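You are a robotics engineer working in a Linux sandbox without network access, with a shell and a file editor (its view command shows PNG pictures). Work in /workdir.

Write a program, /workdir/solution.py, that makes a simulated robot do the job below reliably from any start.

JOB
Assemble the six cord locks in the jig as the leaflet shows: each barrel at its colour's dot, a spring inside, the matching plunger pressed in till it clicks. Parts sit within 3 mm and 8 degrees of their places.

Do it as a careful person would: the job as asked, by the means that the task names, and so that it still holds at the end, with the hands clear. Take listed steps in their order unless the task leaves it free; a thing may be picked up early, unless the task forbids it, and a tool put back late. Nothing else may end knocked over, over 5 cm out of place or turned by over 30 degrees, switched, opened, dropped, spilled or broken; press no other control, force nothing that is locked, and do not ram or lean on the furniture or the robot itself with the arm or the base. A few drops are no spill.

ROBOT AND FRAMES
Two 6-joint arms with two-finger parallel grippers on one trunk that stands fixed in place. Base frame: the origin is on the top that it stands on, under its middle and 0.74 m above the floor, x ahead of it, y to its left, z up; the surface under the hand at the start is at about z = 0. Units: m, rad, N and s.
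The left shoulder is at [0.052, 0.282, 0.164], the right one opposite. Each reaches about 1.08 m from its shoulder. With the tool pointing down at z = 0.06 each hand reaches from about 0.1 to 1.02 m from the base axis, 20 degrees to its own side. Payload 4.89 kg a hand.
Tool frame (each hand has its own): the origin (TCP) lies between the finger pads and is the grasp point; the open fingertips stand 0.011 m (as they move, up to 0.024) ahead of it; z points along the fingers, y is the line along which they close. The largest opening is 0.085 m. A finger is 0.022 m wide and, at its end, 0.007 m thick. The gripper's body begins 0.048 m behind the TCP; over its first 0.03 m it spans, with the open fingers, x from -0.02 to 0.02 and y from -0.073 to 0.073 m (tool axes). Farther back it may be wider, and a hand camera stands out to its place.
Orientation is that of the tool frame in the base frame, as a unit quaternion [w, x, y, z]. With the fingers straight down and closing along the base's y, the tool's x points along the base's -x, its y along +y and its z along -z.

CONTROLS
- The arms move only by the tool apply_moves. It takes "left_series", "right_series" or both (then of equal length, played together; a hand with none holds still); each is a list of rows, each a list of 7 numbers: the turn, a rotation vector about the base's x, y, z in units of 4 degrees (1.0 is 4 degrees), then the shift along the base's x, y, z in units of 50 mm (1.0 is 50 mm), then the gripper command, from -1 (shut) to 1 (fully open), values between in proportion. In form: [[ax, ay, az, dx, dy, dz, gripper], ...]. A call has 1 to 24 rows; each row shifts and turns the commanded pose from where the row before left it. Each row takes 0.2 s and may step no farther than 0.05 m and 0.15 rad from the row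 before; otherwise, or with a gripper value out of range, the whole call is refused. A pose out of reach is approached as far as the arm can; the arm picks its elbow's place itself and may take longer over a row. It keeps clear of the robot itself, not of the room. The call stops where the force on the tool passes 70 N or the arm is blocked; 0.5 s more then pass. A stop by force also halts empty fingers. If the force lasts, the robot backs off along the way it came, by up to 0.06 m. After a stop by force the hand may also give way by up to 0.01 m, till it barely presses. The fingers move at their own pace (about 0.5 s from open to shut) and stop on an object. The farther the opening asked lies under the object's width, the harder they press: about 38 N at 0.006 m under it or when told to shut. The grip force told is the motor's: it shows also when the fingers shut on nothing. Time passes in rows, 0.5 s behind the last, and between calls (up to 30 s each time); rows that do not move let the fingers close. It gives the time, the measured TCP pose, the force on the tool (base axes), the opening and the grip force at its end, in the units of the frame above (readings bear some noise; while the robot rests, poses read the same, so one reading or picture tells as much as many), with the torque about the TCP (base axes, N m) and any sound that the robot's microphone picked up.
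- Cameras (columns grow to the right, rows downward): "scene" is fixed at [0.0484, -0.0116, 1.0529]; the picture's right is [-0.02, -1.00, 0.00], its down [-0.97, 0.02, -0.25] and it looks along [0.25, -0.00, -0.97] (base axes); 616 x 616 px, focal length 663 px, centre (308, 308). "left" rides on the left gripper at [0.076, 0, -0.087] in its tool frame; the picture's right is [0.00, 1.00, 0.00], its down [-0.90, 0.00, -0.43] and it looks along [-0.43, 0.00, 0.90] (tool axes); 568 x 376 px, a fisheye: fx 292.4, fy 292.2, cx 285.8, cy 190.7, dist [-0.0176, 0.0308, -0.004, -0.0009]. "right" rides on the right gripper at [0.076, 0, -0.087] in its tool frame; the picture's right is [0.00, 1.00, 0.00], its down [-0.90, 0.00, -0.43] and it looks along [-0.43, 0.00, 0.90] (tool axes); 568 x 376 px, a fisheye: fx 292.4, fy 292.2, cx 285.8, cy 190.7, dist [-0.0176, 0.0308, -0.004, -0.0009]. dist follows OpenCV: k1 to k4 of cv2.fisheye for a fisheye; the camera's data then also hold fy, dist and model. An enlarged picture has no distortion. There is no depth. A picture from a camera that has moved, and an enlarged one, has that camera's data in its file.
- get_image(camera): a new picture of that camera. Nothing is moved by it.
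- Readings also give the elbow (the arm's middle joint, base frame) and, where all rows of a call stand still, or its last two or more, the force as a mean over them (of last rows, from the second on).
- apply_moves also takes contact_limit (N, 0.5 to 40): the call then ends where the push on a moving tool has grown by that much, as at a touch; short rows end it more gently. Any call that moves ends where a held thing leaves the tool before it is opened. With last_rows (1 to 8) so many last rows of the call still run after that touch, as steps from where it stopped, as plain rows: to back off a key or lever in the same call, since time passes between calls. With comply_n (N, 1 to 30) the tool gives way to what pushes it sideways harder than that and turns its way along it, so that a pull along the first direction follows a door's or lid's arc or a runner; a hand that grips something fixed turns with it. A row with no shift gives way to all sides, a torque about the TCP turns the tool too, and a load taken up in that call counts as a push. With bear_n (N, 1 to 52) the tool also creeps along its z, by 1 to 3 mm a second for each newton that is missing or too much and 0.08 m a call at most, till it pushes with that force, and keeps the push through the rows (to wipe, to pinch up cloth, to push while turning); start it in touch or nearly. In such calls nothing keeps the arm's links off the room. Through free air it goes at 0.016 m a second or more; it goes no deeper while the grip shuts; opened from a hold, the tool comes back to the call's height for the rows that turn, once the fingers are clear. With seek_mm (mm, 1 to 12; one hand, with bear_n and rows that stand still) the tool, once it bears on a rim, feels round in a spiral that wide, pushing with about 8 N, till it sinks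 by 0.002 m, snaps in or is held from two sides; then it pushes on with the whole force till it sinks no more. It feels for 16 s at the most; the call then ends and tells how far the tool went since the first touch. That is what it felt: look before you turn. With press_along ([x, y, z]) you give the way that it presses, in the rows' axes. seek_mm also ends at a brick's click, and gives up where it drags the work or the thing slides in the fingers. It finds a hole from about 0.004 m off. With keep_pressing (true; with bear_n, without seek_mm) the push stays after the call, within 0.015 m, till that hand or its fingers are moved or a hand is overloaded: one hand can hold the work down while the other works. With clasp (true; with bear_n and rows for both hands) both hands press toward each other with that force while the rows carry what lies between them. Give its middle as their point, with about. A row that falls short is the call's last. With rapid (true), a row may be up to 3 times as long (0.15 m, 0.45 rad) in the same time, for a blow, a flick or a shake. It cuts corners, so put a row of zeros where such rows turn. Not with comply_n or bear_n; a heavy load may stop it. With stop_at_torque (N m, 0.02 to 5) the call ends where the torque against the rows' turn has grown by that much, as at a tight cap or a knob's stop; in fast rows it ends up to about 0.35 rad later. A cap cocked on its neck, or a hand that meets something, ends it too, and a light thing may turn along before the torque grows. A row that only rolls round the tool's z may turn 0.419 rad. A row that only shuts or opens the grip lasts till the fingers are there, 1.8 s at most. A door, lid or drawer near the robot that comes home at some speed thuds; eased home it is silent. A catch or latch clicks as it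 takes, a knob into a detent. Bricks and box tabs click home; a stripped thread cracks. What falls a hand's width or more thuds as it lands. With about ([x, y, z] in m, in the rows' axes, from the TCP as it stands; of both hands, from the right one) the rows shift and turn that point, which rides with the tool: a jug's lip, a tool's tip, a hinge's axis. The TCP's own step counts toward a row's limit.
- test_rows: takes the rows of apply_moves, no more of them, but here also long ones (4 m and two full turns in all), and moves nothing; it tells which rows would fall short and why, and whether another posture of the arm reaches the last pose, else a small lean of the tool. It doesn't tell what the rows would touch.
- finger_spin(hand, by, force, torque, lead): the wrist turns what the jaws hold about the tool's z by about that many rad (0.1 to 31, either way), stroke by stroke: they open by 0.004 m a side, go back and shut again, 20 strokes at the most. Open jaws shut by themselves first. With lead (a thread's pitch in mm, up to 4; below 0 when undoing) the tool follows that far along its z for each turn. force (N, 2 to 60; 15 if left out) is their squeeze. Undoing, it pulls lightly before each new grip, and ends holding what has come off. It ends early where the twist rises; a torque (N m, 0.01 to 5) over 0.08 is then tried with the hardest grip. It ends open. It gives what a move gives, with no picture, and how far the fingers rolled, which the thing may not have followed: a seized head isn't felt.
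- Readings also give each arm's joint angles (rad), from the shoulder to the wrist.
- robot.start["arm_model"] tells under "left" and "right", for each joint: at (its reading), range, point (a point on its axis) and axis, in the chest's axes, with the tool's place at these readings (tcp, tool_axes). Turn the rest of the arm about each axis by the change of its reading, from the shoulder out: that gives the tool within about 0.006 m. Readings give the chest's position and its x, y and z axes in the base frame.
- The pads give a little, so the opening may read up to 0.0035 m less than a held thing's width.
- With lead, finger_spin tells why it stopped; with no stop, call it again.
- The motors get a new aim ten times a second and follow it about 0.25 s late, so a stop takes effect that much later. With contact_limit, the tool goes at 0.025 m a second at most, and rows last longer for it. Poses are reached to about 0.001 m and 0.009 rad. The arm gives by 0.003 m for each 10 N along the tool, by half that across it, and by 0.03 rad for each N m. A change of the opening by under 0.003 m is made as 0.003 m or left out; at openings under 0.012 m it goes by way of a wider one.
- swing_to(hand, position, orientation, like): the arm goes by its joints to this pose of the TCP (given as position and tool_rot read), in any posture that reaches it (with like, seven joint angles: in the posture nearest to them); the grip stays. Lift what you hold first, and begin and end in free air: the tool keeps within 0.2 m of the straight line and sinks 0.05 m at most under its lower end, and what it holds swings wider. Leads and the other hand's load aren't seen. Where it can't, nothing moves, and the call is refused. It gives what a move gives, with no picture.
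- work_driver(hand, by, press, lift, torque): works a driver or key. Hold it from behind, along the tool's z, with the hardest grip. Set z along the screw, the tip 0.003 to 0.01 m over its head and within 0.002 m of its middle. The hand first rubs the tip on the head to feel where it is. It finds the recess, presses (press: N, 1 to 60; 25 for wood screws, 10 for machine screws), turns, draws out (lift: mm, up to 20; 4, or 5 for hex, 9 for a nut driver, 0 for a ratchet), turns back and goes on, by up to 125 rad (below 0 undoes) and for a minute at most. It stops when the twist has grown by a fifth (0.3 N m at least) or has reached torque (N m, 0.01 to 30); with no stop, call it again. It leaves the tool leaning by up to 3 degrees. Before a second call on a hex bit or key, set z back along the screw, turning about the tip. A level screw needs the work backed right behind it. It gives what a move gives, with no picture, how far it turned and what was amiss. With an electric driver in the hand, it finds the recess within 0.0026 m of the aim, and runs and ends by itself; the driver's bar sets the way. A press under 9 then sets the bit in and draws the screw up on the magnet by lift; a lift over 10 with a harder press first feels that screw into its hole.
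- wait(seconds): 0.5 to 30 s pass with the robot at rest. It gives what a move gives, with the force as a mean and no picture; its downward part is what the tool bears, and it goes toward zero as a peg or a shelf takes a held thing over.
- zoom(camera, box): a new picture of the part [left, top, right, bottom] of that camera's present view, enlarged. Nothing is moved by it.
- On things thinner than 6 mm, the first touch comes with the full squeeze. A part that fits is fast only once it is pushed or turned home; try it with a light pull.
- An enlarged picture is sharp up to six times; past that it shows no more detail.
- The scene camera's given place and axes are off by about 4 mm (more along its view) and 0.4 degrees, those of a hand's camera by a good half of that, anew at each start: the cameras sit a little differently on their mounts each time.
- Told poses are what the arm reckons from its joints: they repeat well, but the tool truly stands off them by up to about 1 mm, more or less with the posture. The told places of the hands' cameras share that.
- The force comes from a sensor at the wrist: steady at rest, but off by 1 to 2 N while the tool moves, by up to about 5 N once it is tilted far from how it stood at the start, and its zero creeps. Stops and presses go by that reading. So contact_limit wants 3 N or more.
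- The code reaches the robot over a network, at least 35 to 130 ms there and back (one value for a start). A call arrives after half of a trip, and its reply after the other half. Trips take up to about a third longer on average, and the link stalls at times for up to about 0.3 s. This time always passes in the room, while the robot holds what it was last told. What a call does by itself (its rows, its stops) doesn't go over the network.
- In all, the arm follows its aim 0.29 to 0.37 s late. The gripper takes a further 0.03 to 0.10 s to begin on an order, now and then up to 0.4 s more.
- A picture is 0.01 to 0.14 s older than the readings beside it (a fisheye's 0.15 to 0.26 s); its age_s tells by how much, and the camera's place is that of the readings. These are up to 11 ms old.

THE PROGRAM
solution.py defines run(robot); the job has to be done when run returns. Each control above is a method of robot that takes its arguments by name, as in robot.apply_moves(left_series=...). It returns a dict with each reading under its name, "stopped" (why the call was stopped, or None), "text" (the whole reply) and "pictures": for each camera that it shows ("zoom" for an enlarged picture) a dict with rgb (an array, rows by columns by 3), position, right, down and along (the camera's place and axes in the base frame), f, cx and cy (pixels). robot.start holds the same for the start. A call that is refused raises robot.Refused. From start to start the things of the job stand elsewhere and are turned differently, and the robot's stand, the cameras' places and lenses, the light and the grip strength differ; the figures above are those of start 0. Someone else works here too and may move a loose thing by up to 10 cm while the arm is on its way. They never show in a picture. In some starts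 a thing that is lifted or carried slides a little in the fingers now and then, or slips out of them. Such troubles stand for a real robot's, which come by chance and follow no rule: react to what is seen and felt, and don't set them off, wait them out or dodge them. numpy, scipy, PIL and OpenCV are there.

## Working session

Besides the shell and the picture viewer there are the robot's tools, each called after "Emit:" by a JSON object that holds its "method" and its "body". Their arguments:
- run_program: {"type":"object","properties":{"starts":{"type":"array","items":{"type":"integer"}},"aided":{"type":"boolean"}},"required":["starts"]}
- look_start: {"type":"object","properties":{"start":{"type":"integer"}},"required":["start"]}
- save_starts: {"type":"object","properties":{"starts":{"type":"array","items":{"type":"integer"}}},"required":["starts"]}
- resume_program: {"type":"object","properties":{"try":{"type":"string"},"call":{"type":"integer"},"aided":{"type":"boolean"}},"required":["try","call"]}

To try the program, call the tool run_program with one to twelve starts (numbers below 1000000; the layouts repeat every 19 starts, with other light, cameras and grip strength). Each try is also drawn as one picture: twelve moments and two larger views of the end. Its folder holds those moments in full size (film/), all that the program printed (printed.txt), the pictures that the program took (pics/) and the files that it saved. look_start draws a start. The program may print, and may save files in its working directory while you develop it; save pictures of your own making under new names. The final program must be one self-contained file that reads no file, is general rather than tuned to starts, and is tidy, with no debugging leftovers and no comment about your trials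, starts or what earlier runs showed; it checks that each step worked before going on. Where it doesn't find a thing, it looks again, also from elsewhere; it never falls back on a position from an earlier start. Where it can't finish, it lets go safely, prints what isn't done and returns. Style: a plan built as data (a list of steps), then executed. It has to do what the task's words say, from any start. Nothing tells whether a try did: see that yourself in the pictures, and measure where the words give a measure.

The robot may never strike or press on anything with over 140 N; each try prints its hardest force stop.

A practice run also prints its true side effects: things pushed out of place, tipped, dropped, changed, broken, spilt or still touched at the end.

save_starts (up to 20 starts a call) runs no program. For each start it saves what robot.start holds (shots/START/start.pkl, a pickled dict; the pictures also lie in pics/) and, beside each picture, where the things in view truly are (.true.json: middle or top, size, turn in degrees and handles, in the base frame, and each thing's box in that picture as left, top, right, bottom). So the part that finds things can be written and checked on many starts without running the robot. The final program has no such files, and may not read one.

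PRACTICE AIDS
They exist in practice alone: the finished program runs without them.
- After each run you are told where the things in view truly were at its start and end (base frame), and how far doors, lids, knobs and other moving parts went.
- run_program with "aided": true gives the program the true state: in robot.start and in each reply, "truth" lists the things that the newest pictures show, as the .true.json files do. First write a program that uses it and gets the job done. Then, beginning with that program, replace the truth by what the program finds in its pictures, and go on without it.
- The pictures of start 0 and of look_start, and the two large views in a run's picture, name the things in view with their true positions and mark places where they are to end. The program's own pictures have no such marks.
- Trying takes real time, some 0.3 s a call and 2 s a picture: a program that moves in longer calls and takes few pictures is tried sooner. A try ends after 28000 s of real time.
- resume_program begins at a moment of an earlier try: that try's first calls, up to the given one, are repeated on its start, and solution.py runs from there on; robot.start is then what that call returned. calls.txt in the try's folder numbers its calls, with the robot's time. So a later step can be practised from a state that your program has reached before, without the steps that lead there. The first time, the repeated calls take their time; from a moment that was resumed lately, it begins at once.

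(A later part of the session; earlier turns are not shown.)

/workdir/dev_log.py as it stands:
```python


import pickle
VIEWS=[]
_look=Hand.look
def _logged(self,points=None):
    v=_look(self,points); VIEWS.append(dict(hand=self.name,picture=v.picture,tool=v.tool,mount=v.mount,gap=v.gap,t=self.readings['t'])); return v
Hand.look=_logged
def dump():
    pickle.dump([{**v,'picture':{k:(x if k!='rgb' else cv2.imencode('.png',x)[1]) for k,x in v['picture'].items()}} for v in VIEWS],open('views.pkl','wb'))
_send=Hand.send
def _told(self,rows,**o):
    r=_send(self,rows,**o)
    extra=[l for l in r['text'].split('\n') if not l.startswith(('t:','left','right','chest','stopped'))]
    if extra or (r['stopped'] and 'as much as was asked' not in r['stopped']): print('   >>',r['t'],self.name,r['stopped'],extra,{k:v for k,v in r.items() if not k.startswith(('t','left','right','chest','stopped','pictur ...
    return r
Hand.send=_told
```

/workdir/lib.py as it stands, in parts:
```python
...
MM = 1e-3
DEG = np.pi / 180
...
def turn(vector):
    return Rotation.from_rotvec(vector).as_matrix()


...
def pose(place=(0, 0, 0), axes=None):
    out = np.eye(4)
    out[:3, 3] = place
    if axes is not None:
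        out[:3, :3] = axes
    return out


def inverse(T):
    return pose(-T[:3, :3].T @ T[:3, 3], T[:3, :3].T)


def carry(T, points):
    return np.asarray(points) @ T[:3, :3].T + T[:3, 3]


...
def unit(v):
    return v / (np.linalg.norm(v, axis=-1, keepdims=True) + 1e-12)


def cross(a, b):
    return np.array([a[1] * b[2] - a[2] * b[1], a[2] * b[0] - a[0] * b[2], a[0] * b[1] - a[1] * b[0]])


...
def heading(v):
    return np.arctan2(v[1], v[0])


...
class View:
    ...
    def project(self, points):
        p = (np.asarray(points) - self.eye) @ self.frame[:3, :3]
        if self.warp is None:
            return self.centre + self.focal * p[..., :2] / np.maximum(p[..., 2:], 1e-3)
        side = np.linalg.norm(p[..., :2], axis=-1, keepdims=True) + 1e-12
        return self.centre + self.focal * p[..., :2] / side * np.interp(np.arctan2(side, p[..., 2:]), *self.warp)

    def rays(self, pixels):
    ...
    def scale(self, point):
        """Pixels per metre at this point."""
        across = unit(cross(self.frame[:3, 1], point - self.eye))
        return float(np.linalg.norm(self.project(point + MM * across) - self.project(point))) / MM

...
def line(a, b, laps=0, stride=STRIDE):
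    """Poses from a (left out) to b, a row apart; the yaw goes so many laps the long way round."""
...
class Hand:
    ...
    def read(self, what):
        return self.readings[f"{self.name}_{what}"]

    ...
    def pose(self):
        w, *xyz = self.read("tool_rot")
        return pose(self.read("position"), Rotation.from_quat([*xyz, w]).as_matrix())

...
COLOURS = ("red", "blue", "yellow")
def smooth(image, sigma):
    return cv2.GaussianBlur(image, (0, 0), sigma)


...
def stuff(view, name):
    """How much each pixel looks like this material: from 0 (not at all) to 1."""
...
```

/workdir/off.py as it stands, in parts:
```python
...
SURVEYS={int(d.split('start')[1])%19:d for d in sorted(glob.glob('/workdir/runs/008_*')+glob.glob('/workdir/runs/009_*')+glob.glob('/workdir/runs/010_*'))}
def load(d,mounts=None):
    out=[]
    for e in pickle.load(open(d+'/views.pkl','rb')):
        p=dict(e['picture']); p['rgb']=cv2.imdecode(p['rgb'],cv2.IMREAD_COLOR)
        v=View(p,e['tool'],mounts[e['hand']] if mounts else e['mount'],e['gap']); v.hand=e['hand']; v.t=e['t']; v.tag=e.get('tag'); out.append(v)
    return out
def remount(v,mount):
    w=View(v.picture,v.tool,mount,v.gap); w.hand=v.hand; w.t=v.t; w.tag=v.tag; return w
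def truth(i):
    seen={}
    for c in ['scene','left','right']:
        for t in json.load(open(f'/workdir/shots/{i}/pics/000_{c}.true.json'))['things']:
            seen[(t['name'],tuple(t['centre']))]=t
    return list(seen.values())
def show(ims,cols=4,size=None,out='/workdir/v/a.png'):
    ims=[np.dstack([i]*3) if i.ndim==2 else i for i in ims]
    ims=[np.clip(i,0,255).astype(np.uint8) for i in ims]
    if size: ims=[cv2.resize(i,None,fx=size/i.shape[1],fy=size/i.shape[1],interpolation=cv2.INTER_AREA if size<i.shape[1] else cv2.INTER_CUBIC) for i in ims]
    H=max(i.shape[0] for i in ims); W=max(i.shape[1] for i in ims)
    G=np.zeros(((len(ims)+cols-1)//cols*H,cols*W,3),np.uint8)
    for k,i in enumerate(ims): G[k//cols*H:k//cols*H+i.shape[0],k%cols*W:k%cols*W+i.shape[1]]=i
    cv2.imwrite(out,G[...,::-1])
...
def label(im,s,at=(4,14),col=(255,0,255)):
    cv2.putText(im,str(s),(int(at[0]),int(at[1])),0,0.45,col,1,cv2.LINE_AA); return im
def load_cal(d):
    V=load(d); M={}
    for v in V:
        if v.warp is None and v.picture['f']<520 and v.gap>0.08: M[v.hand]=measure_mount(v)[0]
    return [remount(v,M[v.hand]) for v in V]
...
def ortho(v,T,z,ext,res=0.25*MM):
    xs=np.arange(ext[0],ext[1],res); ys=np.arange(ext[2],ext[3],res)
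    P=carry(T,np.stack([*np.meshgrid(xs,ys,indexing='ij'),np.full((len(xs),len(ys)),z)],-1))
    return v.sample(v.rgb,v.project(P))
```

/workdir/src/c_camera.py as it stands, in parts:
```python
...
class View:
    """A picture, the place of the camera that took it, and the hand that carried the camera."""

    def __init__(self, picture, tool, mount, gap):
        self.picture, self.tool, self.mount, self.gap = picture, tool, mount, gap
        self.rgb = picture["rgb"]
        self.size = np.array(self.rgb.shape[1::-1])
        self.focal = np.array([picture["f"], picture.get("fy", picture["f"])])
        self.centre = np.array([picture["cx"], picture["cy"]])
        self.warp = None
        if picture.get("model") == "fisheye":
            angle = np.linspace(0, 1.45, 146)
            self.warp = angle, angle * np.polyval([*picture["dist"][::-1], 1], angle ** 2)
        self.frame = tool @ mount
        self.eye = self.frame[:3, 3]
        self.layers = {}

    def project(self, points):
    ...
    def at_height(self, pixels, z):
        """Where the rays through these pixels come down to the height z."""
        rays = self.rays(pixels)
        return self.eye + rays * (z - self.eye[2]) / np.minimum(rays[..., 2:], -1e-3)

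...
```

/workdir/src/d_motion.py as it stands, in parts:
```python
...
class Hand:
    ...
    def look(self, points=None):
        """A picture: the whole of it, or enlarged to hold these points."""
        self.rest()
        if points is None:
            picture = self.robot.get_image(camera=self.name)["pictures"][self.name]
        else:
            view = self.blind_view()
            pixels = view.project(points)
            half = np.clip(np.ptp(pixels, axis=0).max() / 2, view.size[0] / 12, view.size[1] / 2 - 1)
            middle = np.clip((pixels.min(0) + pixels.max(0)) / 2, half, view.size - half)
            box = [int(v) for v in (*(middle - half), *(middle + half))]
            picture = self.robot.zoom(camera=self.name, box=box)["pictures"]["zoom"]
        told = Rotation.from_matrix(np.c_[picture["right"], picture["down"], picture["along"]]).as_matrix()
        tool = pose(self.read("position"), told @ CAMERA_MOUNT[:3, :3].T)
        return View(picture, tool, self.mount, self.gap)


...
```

View /workdir/v/a.png

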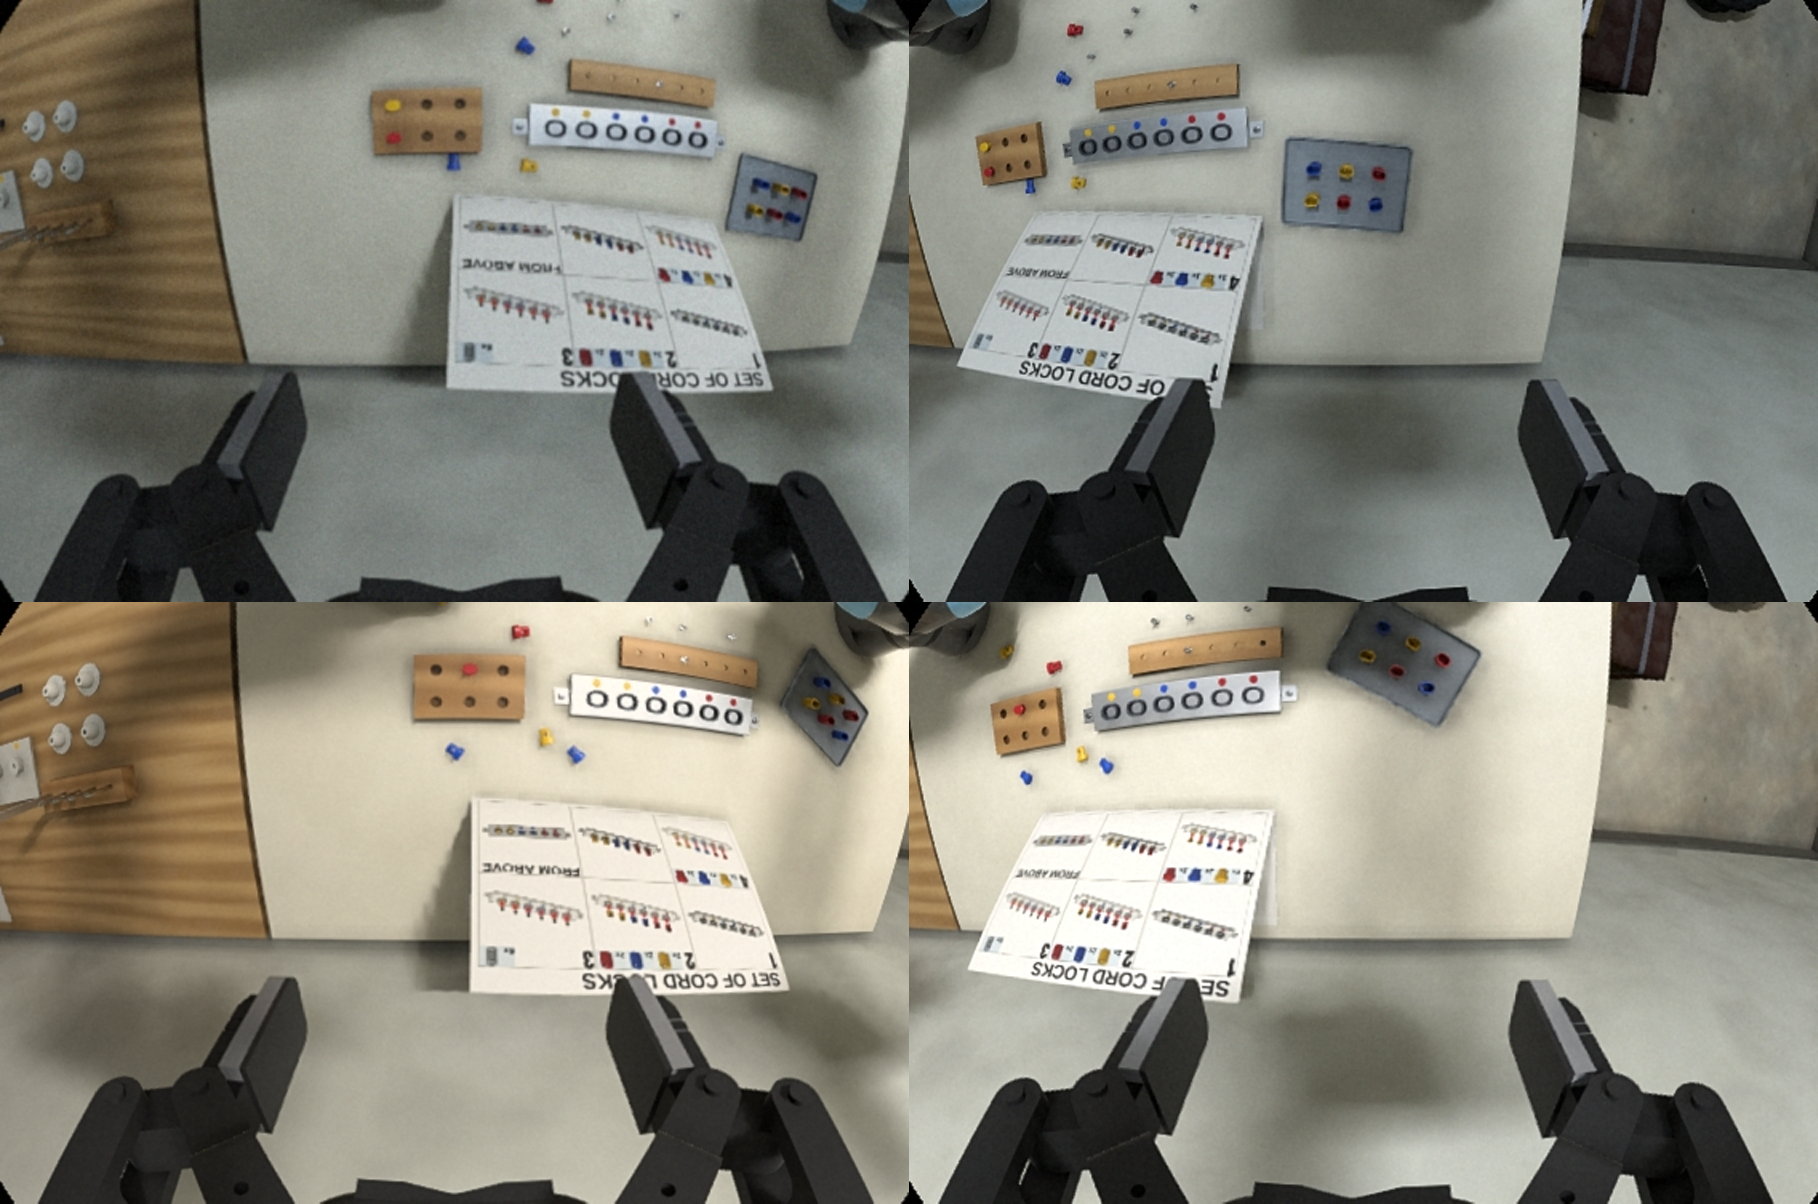

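```bash
cd /workdir && cat > t1.py <<'E'
exec(open('off.py').read())
def tri(V,U):
    A=np.zeros((3,3)); b=np.zeros(3)
    for v,u in zip(V,U):
        r=v.rays(u); M=np.eye(3)-np.outer(r,r); A+=M; b+=M@v.eye
    return np.linalg.solve(A,b)
def snap(v,c,u):
    n,lab,st,cen=cv2.connectedComponentsWithStats((stuff(v,c)>0.3).astype(np.uint8)); k=1+np.argmin(np.linalg.norm(cen[1:]-u,axis=1)); 
    return cen[k],st[k,4]
for i,C,I in ((3,[[(455,195),(1036,211)],[(728,216),(1264,217)],[(447,388),(958,367)],[(773,391),(1222,407)]],[[(663,275),(1156,277)],[(688,277),(1183,279)],[(712,279),(1210,281)],[(586,357),(1045,352)],[(616,358),(1072,356)],[(646,358),(1099,359)]]),
              (7,[[(472,798),(1038,810)],[(727,812),(1273,810)],[(470,993),(968,970)],[(789,990),(1240,1002)]],[[(682,877),(1175,874)],[(705,879),(1200,875)],[(728,880),(1226,877)],[(607,959),(1059,951)],[(637,958),(1086,954)],[(666,958),(1114,956)]])):
    V=[v for v in load_cal(SURVEYS[i]) if v.warp is not None]; o=np.array([[0,0],[909,0]])+[0,602*(i==7)]
    c=np.array([tri(V,(np.array(u)-o+0.5)/1.6-0.5) for u in C])
    y=unit((c[1]-c[0]+c[3]-c[2])*[1,1,0]); L=pose((c[0]+c[1])/2*[1,1,0],np.c_[np.cross(y,Z),y,Z])
    print(L[:3,3],heading(y)/DEG); print(carry(inverse(L),c)*1000)
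    for k,u in enumerate(I):
        s=[snap(v,COLOURS[k%3],w) for v,w in zip(V,(np.array(u)-o+0.5)/1.6-0.5)]; p=tri(V,[a[0] for a in s])
        print(COLOURS[k%3],carry(inverse(L),p)*1000,[round(a[1]/v.scale(p)**2*1e6) for a,v in zip(s,V)])
ims=[]
for i in (3,7):
    B=np.array([t['centre'] for t in truth(i) if 'barrel' in t['name']]); m=B.mean(0); u=np.linalg.svd(B-m)[2][0]; T=pose(m*[1,1,0],turn(Z*heading(u)))
    print(carry(inverse(T),B)[:,:2].T*1000)
    v=min([v for v in load_cal(SURVEYS[i]) if v.warp is None],key=lambda v:np.abs(v.project(m)-284).max()/v.focal[0]**0.5)
    o=ortho(v,T,0.01,(-0.1,0.1,-0.1,0.1),0.25*MM).astype(np.uint8)
    for x in range(-100,100,10): label(o,x,(0,(x+100)*4)); cv2.line(o,(350,(x+100)*4),(450,(x+100)*4),(255,0,255));label(o,x,((x+100)*4,20)); cv2.line(o,((x+100)*4,350),((x+100)*4,450),(255,0,255))
    ims.append(o)
show(ims,2)
E
python3 t1.py
```

```text
[ 0.452 -0.074  0.   ] 86.71784342375939
[[   3.145 -214.848    0.215]
 [  -3.145  214.848   30.661]
 [ 153.893 -215.016  264.218]
 [ 160.183  206.244  261.384]]
red [ 69.952  75.752 110.947] [124, 182]
blue [ 70.683 113.948 110.429] [169, 234]
yellow [ 71.167 151.634 109.766] [110, 201]
red [132.486 -59.492 226.721] [160, 141]
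blue [133.16  -21.508 226.092] [205, 226]
yellow [133.903  16.36  225.973] [163, 167]
[ 0.444 -0.055  0.   ] 87.36059174107743
[[   0.497 -208.743   18.184]
 [  -0.497  208.743    7.592]
 [ 158.924 -209.678  264.027]
 [ 159.918  211.34   263.976]]
red [ 70.314  81.661 114.938] [169, 204]
blue [ 70.252 119.384 115.231] [133, 190]
yellow [ 70.518 157.298 116.064] [153, 228]
red [135.624 -53.168 227.484] [214, 184]
blue [135.752 -15.269 227.782] [162, 178]
yellow [135.944  22.715 227.674] [191, 181]
[[ -0.006  45.171 -45.184  45.171  -0.006 -45.184   0.038]
 [-22.518  22.66   22.66  -22.517  22.66  -22.518  -0.427]]
[[  0.104 -44.693  44.778 -45.071   0.483  44.399]
 [ 22.745 -22.809 -22.524  22.367 -22.431  22.652]]
```

View /workdir/v/a.png

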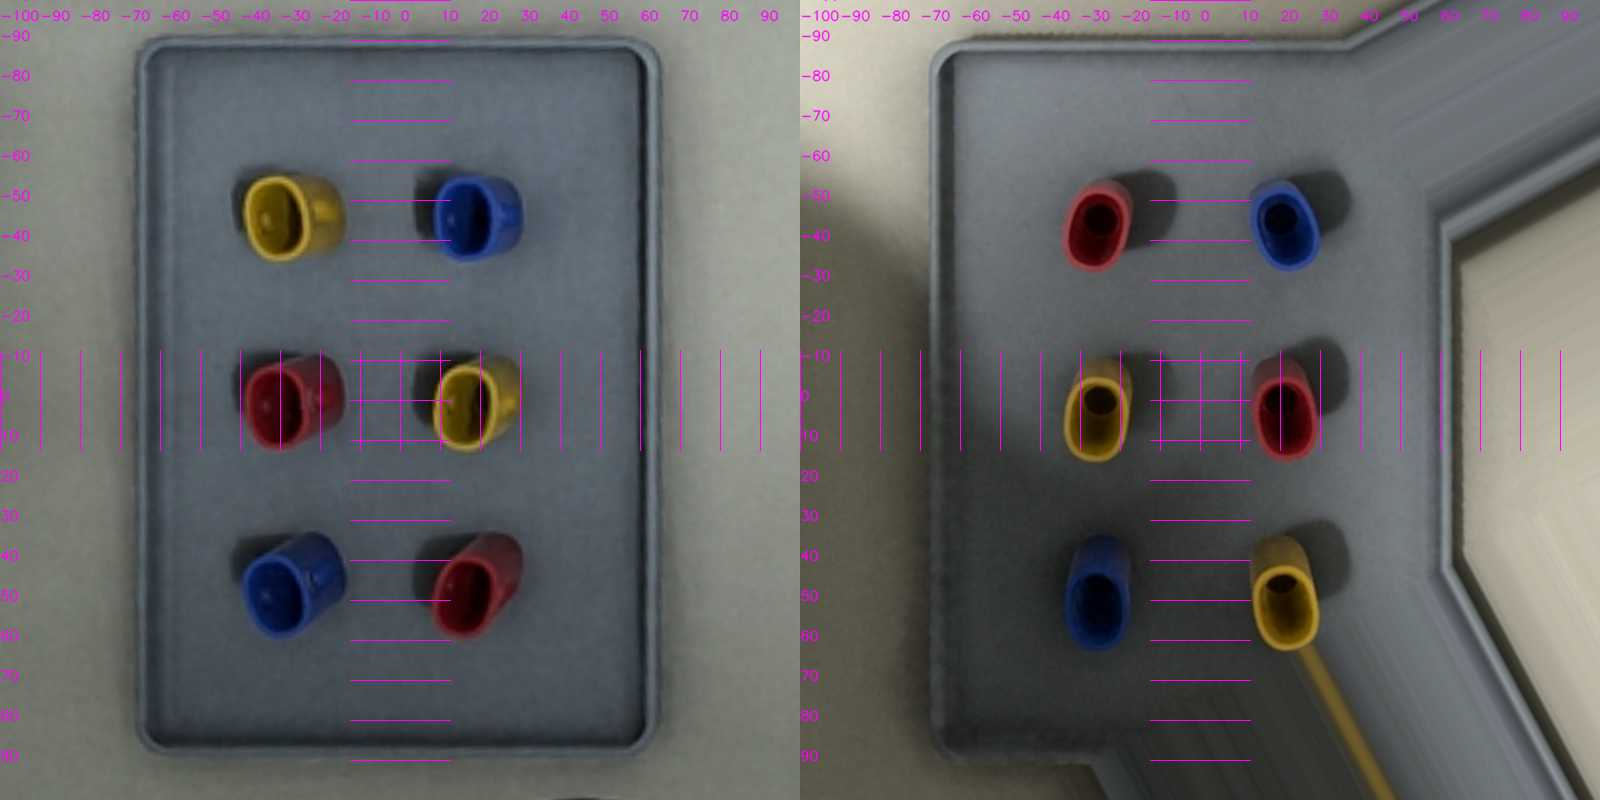

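```bash
cd /workdir
python3 - <<'E'
s=open('/workdir/src/c_camera.py').read()
s=s.replace("def __init__(self, picture, tool, mount, gap):\n        self.picture, self.tool, self.mount, self.gap = picture, tool, mount, gap","def __init__(self, picture, tool, mount, gap, focus=None):\n        self.picture, self.tool, self.mount, self.gap = picture, tool, mount, gap")
s=s.replace("        self.layers = {}\n","        self.focus = self.at_height(self.size / 2, 0) if focus is None else focus\n        self.layers = {}\n")
open('/workdir/src/c_camera.py','w').write(s)
s=open('/workdir/src/d_motion.py').read()
s=s.replace("return View(picture, tool, self.mount, self.gap)","return View(picture, tool, self.mount, self.gap, None if points is None else np.mean(points, 0))")
open('/workdir/src/d_motion.py','w').write(s)
s=open('/workdir/dev_log.py').read()
s=s.replace("gap=v.gap,","gap=v.gap,focus=v.focus,tag=sys._getframe(1).f_code.co_name,").replace("import pickle","import pickle,sys")
open('/workdir/dev_log.py','w').write(s)
s=open('/workdir/off.py').read()
s=s.replace("e['mount'],e['gap']);","e['mount'],e['gap'],e.get('focus'));").replace("w=View(v.picture,v.tool,mount,v.gap);","w=View(v.picture,v.tool,mount,v.gap,v.focus);")
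open('/workdir/off.py','w').write(s)
E
cat > t1.py <<'E'
exec(open('off.py').read())
def maps(v):
    mm=MM*v.scale(v.focus); rgb=v.rgb.astype(np.float32); f=smooth(rgb,max(1.0,0.25*mm)); cool=(f[...,2]-f[...,0]*0.5-f[...,1]*0.5)/(f.sum(-1)+12)
    top=cool-cv2.morphologyEx(smooth(cool,1.0*mm),cv2.MORPH_OPEN,np.ones((int(13*mm),)*2))
    g=np.log(rgb.sum(-1)+60); e=smooth(abs(smooth(g,max(0.6,0.1*mm))-smooth(g,max(1.4,0.3*mm))),0.6*mm)
    return cool,top,e
ims=[]
for i,k in ((14,-1),(7,-1),(2,-1),(18,-1)):
    V=[v for v in load_cal(SURVEYS[i]) if v.warp is None and v.picture['f']>700 and v.hand=='right']; v=V[k]
    cool,top,e=maps(v); print(np.median(cool),np.median(e))
    ims+=[v.rgb,128+cool*1000,top*5000,e*4000]
show(ims,4,450)
E
python3 t1.py
```

```text
-0.025434192 0.0027863597
-0.045899473 0.0025407271
-0.027161902 0.002849726
-0.031695142 0.0021247698
```

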